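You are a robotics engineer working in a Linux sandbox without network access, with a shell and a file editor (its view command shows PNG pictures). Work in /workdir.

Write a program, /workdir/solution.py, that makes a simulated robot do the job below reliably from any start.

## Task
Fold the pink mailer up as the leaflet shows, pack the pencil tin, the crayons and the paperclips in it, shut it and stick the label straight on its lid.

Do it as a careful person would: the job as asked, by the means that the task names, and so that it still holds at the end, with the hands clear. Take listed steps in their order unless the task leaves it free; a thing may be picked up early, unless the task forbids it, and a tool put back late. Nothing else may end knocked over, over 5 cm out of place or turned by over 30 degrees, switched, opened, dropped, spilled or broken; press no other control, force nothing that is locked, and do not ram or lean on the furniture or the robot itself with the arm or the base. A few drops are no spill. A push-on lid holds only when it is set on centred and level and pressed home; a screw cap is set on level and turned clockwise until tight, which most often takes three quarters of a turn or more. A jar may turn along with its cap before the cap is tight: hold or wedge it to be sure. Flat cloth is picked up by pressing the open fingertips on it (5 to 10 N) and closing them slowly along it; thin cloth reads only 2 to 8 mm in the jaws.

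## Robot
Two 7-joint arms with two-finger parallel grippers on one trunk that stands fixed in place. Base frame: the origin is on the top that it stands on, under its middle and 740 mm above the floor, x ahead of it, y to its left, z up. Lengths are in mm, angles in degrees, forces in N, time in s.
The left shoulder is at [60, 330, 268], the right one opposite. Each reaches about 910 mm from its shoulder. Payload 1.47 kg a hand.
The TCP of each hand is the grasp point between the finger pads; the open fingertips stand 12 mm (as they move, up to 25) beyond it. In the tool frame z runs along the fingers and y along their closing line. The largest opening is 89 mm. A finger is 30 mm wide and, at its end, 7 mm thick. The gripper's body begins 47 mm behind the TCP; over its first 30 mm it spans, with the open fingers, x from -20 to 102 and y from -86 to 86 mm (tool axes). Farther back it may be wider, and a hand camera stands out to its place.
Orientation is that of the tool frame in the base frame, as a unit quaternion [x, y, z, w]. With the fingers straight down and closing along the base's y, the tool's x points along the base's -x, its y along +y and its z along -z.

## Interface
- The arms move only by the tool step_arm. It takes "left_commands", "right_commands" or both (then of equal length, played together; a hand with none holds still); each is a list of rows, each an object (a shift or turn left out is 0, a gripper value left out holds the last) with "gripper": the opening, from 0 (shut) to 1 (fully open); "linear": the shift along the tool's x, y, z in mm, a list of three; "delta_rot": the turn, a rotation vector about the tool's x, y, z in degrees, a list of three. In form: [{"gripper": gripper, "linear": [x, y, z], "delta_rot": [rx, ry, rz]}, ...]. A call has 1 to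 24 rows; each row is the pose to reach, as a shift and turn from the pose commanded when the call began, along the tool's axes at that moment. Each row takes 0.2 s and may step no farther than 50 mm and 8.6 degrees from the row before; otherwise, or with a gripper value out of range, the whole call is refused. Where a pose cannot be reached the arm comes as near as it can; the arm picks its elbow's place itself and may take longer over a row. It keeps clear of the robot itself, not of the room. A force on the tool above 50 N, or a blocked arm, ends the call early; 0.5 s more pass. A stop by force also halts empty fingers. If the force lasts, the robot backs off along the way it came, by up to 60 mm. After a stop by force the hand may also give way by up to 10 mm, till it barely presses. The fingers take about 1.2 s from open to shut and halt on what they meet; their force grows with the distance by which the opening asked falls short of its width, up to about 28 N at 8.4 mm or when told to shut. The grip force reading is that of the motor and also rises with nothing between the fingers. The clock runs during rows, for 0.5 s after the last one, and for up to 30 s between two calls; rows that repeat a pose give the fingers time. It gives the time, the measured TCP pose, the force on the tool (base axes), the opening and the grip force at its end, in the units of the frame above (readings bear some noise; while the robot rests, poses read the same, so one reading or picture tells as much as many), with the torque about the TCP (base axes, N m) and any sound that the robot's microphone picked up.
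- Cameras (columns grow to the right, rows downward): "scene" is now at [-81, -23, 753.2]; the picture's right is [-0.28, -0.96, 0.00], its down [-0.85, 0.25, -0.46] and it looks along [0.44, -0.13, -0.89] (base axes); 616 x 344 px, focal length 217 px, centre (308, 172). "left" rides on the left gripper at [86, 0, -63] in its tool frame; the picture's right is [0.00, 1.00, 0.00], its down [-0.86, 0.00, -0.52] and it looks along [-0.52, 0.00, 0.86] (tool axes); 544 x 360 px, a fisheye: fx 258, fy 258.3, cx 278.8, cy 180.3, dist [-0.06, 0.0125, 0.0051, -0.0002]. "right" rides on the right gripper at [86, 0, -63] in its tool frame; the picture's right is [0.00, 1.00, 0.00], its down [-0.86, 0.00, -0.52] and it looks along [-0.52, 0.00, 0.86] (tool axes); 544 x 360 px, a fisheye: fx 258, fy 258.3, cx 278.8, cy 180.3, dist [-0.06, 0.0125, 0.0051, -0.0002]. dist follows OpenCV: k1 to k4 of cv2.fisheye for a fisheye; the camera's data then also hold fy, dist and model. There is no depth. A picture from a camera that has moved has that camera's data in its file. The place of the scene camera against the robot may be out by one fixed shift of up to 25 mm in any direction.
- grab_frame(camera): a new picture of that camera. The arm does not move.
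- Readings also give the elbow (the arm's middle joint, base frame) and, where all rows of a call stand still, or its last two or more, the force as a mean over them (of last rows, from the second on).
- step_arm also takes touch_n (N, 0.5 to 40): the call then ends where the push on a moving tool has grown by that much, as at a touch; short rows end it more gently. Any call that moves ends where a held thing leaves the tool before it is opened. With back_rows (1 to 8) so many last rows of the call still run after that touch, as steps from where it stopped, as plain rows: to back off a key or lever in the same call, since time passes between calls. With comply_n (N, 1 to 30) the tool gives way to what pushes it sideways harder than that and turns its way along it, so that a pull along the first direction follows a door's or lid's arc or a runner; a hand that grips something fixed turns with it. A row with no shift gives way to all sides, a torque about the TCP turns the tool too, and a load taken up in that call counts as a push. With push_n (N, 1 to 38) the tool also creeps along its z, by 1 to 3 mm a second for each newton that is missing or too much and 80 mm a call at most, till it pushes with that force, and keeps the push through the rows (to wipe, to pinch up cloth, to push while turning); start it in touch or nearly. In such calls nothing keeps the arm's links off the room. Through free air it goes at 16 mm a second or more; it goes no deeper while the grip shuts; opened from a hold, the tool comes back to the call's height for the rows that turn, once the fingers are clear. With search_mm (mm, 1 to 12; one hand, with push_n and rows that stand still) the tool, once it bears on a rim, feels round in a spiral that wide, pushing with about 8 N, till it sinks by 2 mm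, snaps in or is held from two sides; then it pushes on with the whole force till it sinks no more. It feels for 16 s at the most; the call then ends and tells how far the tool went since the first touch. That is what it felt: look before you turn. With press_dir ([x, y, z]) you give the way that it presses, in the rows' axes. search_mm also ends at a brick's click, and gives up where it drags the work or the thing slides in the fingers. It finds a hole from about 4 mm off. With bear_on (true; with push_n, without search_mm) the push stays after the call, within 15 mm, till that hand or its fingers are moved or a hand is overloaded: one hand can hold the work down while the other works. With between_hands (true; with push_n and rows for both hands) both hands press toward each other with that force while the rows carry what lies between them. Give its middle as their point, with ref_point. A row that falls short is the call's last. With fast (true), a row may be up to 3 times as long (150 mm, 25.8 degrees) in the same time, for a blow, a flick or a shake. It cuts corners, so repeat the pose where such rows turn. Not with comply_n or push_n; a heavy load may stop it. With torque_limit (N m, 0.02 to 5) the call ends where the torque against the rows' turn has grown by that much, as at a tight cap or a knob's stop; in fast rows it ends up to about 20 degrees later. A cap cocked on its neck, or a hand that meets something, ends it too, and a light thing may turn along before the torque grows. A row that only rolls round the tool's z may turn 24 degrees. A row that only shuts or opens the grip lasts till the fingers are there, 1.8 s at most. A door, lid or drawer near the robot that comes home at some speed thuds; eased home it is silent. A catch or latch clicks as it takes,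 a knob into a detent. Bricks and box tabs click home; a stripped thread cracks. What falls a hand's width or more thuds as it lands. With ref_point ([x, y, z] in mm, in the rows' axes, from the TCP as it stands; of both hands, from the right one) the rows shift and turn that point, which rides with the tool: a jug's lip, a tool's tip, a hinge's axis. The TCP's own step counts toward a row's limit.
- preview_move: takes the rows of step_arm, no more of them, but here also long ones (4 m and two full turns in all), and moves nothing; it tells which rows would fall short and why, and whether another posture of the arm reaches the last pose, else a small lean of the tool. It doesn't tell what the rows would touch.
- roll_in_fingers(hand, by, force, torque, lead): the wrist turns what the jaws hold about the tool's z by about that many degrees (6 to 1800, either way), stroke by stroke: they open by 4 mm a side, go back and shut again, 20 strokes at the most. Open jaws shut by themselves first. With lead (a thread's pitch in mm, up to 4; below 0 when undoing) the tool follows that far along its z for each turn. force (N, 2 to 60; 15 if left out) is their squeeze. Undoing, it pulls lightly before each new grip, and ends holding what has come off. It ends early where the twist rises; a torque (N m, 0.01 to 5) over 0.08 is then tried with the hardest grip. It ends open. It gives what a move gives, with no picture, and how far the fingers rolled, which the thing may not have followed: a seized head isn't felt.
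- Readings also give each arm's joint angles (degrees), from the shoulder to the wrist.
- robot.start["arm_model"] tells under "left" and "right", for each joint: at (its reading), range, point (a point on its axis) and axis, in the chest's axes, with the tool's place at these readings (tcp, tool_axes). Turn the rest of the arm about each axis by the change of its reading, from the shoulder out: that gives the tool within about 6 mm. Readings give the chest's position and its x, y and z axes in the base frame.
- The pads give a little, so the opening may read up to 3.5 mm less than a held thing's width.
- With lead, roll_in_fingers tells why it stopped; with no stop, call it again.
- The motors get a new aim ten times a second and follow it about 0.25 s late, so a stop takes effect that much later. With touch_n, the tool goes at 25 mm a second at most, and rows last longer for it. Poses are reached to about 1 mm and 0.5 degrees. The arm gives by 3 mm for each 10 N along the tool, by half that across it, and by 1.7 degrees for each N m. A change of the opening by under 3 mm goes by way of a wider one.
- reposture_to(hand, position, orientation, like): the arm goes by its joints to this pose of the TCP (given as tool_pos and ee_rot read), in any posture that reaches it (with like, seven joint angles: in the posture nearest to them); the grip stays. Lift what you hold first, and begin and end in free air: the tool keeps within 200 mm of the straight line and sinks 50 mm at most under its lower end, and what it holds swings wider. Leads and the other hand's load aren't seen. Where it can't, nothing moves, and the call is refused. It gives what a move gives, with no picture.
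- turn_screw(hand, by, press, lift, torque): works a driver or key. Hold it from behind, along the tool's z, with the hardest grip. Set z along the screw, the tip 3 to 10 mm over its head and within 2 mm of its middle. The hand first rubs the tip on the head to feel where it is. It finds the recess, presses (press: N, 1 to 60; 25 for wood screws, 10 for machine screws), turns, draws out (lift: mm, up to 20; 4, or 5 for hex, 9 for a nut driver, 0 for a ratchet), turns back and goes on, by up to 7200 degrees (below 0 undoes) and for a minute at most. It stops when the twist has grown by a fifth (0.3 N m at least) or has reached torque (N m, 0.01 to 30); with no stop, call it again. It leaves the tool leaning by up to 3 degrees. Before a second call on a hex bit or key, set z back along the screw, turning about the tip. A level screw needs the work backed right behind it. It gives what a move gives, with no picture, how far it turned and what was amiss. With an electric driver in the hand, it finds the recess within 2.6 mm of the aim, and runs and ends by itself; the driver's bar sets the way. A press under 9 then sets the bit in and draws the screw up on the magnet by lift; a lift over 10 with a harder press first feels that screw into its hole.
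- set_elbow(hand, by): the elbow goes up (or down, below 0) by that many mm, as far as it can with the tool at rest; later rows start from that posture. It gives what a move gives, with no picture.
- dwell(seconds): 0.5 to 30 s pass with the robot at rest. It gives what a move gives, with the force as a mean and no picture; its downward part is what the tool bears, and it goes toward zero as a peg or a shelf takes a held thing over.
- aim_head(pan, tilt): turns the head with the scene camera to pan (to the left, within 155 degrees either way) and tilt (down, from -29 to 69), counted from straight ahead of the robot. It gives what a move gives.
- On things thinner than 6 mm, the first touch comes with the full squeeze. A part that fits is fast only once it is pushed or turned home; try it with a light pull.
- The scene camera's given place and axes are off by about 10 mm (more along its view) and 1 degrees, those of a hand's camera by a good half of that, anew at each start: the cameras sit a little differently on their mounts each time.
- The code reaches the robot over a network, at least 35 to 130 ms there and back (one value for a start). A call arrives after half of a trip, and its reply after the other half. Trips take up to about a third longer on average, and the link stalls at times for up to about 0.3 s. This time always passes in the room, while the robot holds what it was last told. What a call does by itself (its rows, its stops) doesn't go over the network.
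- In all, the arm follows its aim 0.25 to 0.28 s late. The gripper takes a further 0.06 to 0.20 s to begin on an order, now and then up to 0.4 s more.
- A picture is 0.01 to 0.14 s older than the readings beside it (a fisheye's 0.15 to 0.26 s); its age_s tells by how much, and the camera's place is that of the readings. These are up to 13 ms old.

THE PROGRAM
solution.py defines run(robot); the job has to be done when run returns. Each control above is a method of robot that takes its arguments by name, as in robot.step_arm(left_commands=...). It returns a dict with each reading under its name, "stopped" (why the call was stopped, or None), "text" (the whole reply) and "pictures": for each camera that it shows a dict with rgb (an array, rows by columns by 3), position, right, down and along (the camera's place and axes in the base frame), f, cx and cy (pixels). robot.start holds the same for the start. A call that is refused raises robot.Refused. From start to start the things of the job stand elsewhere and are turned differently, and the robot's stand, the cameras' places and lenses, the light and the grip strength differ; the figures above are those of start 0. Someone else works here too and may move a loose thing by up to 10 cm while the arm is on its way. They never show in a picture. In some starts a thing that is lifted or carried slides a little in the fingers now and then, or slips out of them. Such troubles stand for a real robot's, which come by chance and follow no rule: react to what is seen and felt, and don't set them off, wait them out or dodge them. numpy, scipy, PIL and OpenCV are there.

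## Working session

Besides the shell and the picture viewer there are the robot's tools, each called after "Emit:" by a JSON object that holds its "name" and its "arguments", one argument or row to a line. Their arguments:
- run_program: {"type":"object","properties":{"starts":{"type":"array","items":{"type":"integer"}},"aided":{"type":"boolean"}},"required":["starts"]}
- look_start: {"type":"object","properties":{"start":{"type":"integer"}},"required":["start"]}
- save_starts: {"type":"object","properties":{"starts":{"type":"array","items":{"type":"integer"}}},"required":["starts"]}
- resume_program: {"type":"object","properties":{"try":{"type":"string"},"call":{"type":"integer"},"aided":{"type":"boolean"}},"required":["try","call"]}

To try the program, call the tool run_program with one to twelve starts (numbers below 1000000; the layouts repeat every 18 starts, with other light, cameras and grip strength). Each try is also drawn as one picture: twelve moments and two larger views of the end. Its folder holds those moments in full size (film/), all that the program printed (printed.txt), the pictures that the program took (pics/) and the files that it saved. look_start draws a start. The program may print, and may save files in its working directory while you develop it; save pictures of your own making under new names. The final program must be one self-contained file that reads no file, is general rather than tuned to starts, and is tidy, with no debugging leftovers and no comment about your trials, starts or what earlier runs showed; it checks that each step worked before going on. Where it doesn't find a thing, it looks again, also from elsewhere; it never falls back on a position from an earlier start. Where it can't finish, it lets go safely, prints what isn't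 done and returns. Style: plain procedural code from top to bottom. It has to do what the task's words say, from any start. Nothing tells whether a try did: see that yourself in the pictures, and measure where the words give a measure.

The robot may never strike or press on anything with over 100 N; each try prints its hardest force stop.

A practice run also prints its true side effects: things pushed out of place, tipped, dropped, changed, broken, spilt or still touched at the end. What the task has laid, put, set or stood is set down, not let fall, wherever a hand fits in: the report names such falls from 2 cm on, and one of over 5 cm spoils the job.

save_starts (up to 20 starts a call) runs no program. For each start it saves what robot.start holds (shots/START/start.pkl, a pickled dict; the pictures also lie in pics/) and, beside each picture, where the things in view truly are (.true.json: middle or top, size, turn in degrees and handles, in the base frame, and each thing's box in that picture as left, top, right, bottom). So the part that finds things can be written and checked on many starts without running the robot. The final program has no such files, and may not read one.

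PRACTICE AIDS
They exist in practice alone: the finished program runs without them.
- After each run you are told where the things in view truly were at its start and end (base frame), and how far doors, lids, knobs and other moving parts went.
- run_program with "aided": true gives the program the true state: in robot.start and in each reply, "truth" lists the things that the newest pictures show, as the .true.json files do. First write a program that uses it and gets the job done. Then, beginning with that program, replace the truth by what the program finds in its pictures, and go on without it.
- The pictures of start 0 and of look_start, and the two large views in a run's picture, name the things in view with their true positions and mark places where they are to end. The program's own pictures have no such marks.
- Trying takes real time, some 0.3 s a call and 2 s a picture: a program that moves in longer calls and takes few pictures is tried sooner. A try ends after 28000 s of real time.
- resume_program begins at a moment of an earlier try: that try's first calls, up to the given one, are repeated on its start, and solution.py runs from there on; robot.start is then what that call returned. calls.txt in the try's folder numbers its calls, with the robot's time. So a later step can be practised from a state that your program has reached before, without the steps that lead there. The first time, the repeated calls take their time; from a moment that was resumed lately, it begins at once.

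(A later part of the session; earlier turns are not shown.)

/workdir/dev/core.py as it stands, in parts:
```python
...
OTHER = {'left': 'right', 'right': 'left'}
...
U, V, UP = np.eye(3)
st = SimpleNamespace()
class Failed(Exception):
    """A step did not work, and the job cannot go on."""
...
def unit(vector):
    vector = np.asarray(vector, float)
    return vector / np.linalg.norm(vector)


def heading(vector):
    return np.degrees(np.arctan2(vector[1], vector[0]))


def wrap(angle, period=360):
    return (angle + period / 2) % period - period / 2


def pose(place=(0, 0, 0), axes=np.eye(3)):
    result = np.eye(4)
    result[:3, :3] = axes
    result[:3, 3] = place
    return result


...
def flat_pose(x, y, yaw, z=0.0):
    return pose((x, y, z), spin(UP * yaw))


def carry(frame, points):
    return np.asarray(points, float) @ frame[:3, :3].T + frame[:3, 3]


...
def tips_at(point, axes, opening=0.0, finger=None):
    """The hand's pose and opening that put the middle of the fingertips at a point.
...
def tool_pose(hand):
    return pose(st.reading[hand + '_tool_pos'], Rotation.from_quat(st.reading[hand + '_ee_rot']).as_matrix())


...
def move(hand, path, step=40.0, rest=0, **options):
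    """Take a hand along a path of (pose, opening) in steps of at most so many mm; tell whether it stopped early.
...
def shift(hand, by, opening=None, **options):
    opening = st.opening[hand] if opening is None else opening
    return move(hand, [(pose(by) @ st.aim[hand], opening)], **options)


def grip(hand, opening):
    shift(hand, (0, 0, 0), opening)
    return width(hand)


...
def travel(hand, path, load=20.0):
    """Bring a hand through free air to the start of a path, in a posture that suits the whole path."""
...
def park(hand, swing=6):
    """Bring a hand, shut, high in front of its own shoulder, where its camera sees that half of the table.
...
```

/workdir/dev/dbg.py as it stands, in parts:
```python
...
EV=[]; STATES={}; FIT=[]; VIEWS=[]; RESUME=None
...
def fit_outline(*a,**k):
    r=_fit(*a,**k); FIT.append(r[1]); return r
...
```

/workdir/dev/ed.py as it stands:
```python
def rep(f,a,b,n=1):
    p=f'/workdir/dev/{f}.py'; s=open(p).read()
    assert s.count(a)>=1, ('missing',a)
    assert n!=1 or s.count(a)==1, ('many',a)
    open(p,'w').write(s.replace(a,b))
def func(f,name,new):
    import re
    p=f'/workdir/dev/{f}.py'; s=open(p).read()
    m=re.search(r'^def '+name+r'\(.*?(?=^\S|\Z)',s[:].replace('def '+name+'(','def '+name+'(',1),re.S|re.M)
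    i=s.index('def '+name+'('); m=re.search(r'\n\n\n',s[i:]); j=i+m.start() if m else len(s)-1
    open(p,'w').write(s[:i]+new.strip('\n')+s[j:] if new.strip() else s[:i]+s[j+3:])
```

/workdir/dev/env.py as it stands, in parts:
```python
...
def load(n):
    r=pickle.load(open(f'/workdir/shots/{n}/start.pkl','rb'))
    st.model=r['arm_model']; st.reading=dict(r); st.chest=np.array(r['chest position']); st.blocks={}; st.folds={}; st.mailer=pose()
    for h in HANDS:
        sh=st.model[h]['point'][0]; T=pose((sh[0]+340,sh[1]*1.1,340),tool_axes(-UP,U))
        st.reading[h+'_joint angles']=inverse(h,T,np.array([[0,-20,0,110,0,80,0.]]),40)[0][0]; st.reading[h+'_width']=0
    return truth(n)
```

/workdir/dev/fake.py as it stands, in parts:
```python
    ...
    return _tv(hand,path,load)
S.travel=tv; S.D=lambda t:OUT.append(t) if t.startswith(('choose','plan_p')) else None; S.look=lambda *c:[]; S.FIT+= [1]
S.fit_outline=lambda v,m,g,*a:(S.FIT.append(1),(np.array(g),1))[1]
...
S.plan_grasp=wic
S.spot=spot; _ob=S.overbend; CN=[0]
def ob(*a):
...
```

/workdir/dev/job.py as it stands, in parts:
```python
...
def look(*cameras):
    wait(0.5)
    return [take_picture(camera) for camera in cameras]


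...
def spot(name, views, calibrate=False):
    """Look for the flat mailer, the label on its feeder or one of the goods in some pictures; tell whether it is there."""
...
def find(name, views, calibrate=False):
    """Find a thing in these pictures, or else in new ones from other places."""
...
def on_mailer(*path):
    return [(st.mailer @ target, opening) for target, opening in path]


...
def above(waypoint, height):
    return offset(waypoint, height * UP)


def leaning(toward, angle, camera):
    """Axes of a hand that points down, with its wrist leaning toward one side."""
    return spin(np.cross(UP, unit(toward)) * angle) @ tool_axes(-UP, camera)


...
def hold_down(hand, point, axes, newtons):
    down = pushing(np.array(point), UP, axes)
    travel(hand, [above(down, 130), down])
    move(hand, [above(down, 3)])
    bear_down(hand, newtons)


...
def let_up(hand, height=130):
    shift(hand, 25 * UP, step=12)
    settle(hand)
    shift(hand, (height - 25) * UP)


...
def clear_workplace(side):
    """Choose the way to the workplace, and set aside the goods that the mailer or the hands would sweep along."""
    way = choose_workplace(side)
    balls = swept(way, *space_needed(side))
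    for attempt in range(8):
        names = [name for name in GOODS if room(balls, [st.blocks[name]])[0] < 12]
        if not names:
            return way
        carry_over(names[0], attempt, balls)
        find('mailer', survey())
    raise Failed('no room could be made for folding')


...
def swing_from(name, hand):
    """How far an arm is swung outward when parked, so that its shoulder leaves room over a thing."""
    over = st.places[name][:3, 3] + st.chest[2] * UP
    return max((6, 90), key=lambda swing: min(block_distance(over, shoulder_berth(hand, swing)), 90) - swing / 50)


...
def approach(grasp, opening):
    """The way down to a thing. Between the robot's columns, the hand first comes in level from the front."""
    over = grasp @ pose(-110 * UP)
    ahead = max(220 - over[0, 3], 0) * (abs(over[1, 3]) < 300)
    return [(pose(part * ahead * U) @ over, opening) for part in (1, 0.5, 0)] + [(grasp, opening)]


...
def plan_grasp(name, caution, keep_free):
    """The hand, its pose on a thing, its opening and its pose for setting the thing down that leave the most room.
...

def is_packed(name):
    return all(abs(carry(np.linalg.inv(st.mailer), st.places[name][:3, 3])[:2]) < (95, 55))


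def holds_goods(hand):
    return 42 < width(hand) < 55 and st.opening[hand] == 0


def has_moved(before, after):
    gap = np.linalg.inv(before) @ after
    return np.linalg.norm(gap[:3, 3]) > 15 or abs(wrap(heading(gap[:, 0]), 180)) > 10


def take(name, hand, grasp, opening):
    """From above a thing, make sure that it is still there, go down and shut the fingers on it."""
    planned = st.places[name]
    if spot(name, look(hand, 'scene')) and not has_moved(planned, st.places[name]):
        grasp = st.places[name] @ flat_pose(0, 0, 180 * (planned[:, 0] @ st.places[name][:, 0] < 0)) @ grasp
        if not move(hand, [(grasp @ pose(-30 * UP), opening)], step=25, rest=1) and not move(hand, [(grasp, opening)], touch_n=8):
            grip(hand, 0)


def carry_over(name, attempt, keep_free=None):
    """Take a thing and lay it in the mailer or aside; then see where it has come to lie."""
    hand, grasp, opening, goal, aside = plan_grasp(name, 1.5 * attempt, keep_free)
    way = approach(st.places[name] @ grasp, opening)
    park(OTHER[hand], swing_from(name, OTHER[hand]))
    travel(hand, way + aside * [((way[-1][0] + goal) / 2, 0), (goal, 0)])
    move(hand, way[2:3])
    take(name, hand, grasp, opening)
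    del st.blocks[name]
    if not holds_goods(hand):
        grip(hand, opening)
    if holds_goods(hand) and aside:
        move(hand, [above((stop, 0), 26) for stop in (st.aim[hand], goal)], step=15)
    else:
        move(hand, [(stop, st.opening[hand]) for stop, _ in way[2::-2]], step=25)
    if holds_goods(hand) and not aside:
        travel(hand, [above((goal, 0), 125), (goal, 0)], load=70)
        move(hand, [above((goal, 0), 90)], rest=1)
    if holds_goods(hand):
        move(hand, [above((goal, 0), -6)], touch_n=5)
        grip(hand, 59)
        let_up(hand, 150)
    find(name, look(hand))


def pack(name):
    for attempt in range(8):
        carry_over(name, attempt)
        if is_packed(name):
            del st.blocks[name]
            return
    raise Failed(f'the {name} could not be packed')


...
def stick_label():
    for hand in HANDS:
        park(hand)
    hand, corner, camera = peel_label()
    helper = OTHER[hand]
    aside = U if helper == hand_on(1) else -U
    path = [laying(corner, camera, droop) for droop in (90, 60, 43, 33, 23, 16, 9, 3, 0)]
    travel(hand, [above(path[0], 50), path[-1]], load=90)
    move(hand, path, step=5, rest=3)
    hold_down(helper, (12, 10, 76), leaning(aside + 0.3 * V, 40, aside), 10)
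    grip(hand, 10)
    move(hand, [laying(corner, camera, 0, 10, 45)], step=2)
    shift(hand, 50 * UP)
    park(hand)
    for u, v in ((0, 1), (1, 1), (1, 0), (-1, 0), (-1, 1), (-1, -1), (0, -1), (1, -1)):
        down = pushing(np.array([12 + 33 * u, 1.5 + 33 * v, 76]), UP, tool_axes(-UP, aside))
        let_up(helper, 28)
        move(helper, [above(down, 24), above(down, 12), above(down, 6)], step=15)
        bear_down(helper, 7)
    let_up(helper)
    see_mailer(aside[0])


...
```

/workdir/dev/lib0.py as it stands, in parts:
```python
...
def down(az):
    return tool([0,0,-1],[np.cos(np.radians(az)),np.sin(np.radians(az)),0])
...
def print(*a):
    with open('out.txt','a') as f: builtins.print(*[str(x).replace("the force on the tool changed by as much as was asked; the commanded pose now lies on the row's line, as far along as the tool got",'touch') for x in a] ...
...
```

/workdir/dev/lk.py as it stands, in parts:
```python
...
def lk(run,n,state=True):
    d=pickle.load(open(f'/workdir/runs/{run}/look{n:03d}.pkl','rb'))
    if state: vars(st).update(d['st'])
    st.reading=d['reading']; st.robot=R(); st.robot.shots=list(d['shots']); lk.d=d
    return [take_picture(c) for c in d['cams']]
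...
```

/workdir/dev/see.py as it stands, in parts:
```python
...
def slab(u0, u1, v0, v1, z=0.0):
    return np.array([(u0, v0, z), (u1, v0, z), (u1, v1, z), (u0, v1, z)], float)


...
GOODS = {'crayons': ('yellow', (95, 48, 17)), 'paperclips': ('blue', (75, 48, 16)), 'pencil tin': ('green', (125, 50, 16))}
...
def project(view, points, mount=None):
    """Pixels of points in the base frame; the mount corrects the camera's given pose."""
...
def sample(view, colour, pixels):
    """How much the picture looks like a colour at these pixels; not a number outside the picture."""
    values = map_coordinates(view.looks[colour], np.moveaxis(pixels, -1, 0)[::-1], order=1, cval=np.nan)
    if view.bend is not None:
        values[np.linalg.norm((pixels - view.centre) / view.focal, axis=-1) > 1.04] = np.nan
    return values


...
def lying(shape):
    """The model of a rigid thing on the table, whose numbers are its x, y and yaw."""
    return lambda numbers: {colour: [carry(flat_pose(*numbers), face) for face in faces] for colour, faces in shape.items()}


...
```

View /workdir/pics/a.png

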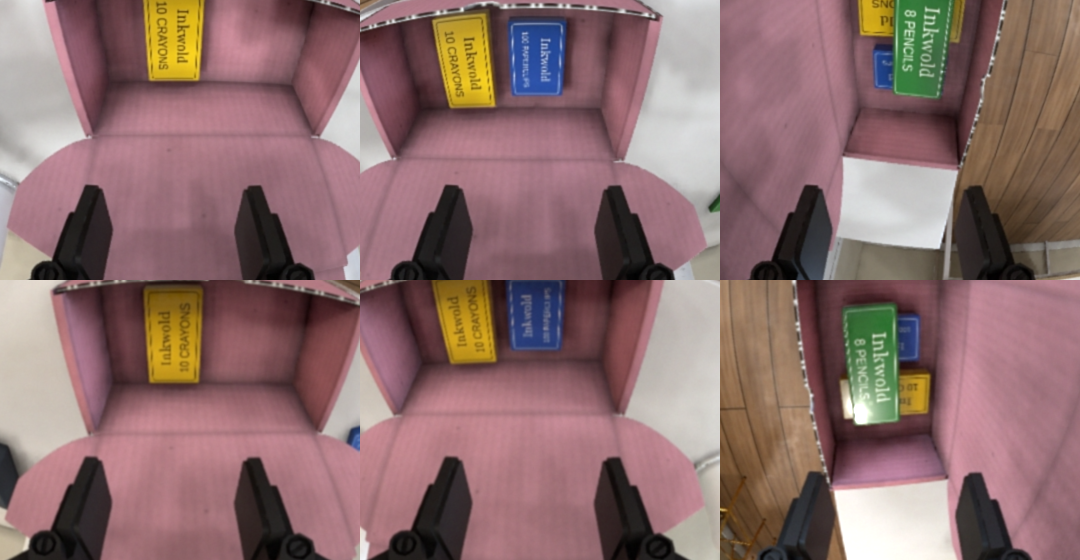

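```bash
cd /workdir && python - <<'E'
import sys; sys.path.insert(0,'dev')
from ed import *
func('job','is_packed','''
def is_packed(name, view, leeway):
    """Whether a thing shows on the mailer's floor, with at most some share of it where the lid's flaps come down."""
    colour, (length, breadth, _) = GOODS[name]
    grid = np.insert(np.mgrid[-100:101:4, -60:61:4].reshape(2, -1).T, 2, 36 if name == 'pencil tin' else 20, axis=1)
    shares = (sample(view, colour, project(view, carry(st.mailer, grid))) > 0.5) * 16 / (length * breadth)
    return shares.sum() > 0.35 and shares[(abs(grid[:, 0]) > 90) | (grid[:, 1] < -54)].sum() < leeway
''')
func('job','take','''
def take(name, hand, grasp, opening):
    """From above a thing, make sure that it is still there, go down and shut the fingers on it."""
    planned = st.places[name]
    if spot(name, look(hand, 'scene')) and not has_moved(planned, st.places[name]):
        grasp = st.places[name] @ flat_pose(0, 0, 180 * (planned[:, 0] @ st.places[name][:, 0] < 0)) @ grasp
        if not move(hand, [(grasp @ pose(-40 * UP), opening)], step=25, rest=1):
            if move(hand, [(grasp, opening)], touch_n=8):
                shift(hand, 5 * UP)
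            grip(hand, 0)


def set_down(hand, goal):
    """Lower a thing till it touches, and let go. If it has slid in the fingers and meets a wall, try to either side."""
    for along in (0, 14, -14, 28, -28):
        over = pose(along * unit(goal[:3, 0] * (1, 1, 0))) @ goal, 0
        move(hand, [above(over, min(st.aim[hand][2, 3] - goal[2, 3] + 12 * bool(along), 90))], rest=1)
        if not holds_goods(hand):
            break
        move(hand, [above(over, -6)], touch_n=5)
        if tool_pose(hand)[2, 3] < goal[2, 3] + 38:
            grip(hand, 59)
            break
    else:
        raise Failed('a thing did not go into the mailer')
    let_up(hand, 150)
''')
func('job','carry_over','''
def carry_over(name, attempt, keep_free=None):
    """Take a thing and lay it in the mailer or aside; see where it has come to lie, and tell whether it is packed."""
    hand, grasp, opening, goal, aside = plan_grasp(name, 1.5 * attempt, keep_free)
    way = approach(st.places[name] @ grasp, opening)
    park(OTHER[hand], swing_from(name, OTHER[hand]))
    travel(hand, way + aside * [((way[-1][0] + goal) / 2, 0), (goal, 0)])
    move(hand, way[2:3])
    take(name, hand, grasp, opening)
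    del st.blocks[name]
    if not holds_goods(hand):
        grip(hand, opening)
    if holds_goods(hand) and aside:
        move(hand, [above((stop, 0), 26) for stop in (st.aim[hand], goal)], step=15)
    else:
        move(hand, [(stop, st.opening[hand]) for stop, _ in way[2::-2]], step=25)
    if holds_goods(hand) and not aside:
        travel(hand, [above((goal, 0), 125), (goal, 0)], load=70)
    if holds_goods(hand):
        set_down(hand, goal)
    views = look(hand)
    if not aside and is_packed(name, views[0], 0.02 + 0.05 * attempt):
        return True
    find(name, views)
    return False
''')
func('job','pack','''
def pack(name):
    if not any(carry_over(name, attempt) for attempt in range(8)):
        raise Failed(f'the {name} could not be packed')
''')
rep('job','''    move(hand, path, step=5, rest=3)
    hold_down(helper, (12, 10, 76)''','''    move(hand, path[:1], step=5)
    travel(helper, on_mailer(tips_at(40 * aside + (12, 30, 260), leaning(aside, 10, aside + V))))
    look(helper, 'scene')
    move(hand, path, step=5, rest=3)
    hold_down(helper, (12, 10, 76)''')
rep('fake',"S.spot=spot;","S.is_packed=lambda *a:True; S.spot=spot;")
E
./b core see job dbg; cat > /tmp/t.py <<'E'
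import sys,time,glob; sys.path.insert(0,'/workdir/dev')
from lk import *
import os; os.chdir('/tmp'); ims=[]
for d in sorted(glob.glob('/workdir/runs/06[12]*')):
  run=d.split('/')[-1]; EV=pickle.load(open(d+'/ev.pkl','rb'))[0]; out=''
  for e in EV:
    if e['tag'].startswith('stick_label'):
        views=lk(run,e['n']); st.mailer=e['mailer']; g=st.mailer@pose((12,0,0))
        nb,sh=fit_outline(views[:2],lying({'white':[slab(-50,50,-50,50,77)]}),[*g[:2,3],heading(g[:,0])],(20,20,10))
        t=e['truth']['label']
        print(run,'q%.2f'%sh,carry(np.linalg.inv(st.mailer),(*nb[:2],0)).round(1),round(wrap(nb[2]-heading(g[:,0])),1),e['tag'][12:],t['centre'][2])
E
python /tmp/t.py
```

```text
23:19:04
061_start3 q0.99 [ 9.7 -1.5  0. ] -1.5  at[11. -0. 76.] yaw-0 tilt2 76.0
061_start8 q0.86 [11.8 -0.4  0. ] -0.8  at[15.  2. 76.] yaw1 tilt2 76.0
062_start14 q0.87 [13.1 -0.8  0. ] -0.8  at[14.  1. 76.] yaw-0 tilt2 76.0
062_start38 q0.94 [12.5 -0.3  0. ] -1.4  at[14.  2. 76.] yaw-0 tilt2 76.0
062_start41 q0.97 [14.6  0.6  0. ] -0.7  at[15.  3. 76.] yaw1 tilt2 76.0
062_start42 q1.00 [10.7 -0.6  0. ] -1.9  at[12.  1. 76.] yaw-1 tilt2 76.0
062_start45 q1.00 [9.6 1.4 0. ] -1.5  at[11.  3. 76.] yaw0 tilt2 76.0
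062_start46 q0.96 [10.5 -0.8  0. ] -2.2  at[12.  1. 76.] yaw-1 tilt2 76.0
062_start48 q0.94 [10.9  0.4  0. ] -2.1  at[11.  2. 76.] yaw-1 tilt2 76.0
062_start49 q1.00 [13.6  0.5  0. ] -1.9  at[16.  3. 76.] yaw-1 tilt2 76.0
062_start7 q1.00 [ 8.8 -0.6  0. ] -1.9  at[10.  1. 76.] yaw0 tilt2 76.0
```

```bash
cd /workdir && ./f 0 17
```

```text
0 choose_workplace -1 380,-115,95 gap39 fold_ears:1191L=-0f fold_ears:1191R=16 cra:rlean12cam-88 | robot@crease_back_wall:1172L=11 | ^^^^^^^^^^ File "/workdir/solution.py", line 1455, in carry_over if not aside and is_packed(name, views[0], 0.02 + 0.05 * attempt): ~~~~~^^^ IndexError: list index out of range  end 409
17 choose_workplace 1 396,175,95 gap16 fold_ears:1191L=11 cra:llean12cam99 | | ^^^^^^^^^^ File "/workdir/solution.py", line 1455, in carry_over if not aside and is_packed(name, views[0], 0.02 + 0.05 * attempt): ~~~~~^^^ IndexError: list index out of range  end 422
```

```bash
cd /workdir && sed -i 's/S.look=lambda \*c:\[\]/S.look=lambda *c:[0]*len(c)/' dev/fake.py && ./f 0 17
```

```text
0 choose_workplace -1 380,-115,95 gap39 | | ^^^^^^^ File "/workdir/solution.py", line 527, in silhouette cover = np.zeros(view.looks['pink'].shape, np.uint8) ^^^^^^^^^^ AttributeError: 'int' object has no attribute 'looks'  end 111
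17 choose_workplace 1 396,175,95 gap16 | | ^^^^^^^ File "/workdir/solution.py", line 527, in silhouette cover = np.zeros(view.looks['pink'].shape, np.uint8) ^^^^^^^^^^ AttributeError: 'int' object has no attribute 'looks'  end 111
```

```bash
cd /workdir && sed -i 's/S.is_packed=lambda/S.pink_cover=lambda *a:0; S.is_packed=lambda/' dev/fake.py && ./f 0 17
```

```text
0 choose_workplace -1 380,-115,95 gap39 fold_ears:1191L=-0f fold_ears:1191R=16 cra:rlean12cam-88 pap:rlean28cam-119 ASIDEpapr[ 276. -480.] carry_over:1440R=25f pap:rlean28cam-119 pen:rlean28cam-59  | robot@crease_back_wall:1172L=11 | end 715
17 choose_workplace 1 396,175,95 gap16 fold_ears:1191L=11 cra:llean12cam99 pap:llean12cam6 pen:llean12cam-1  | | end 716
```

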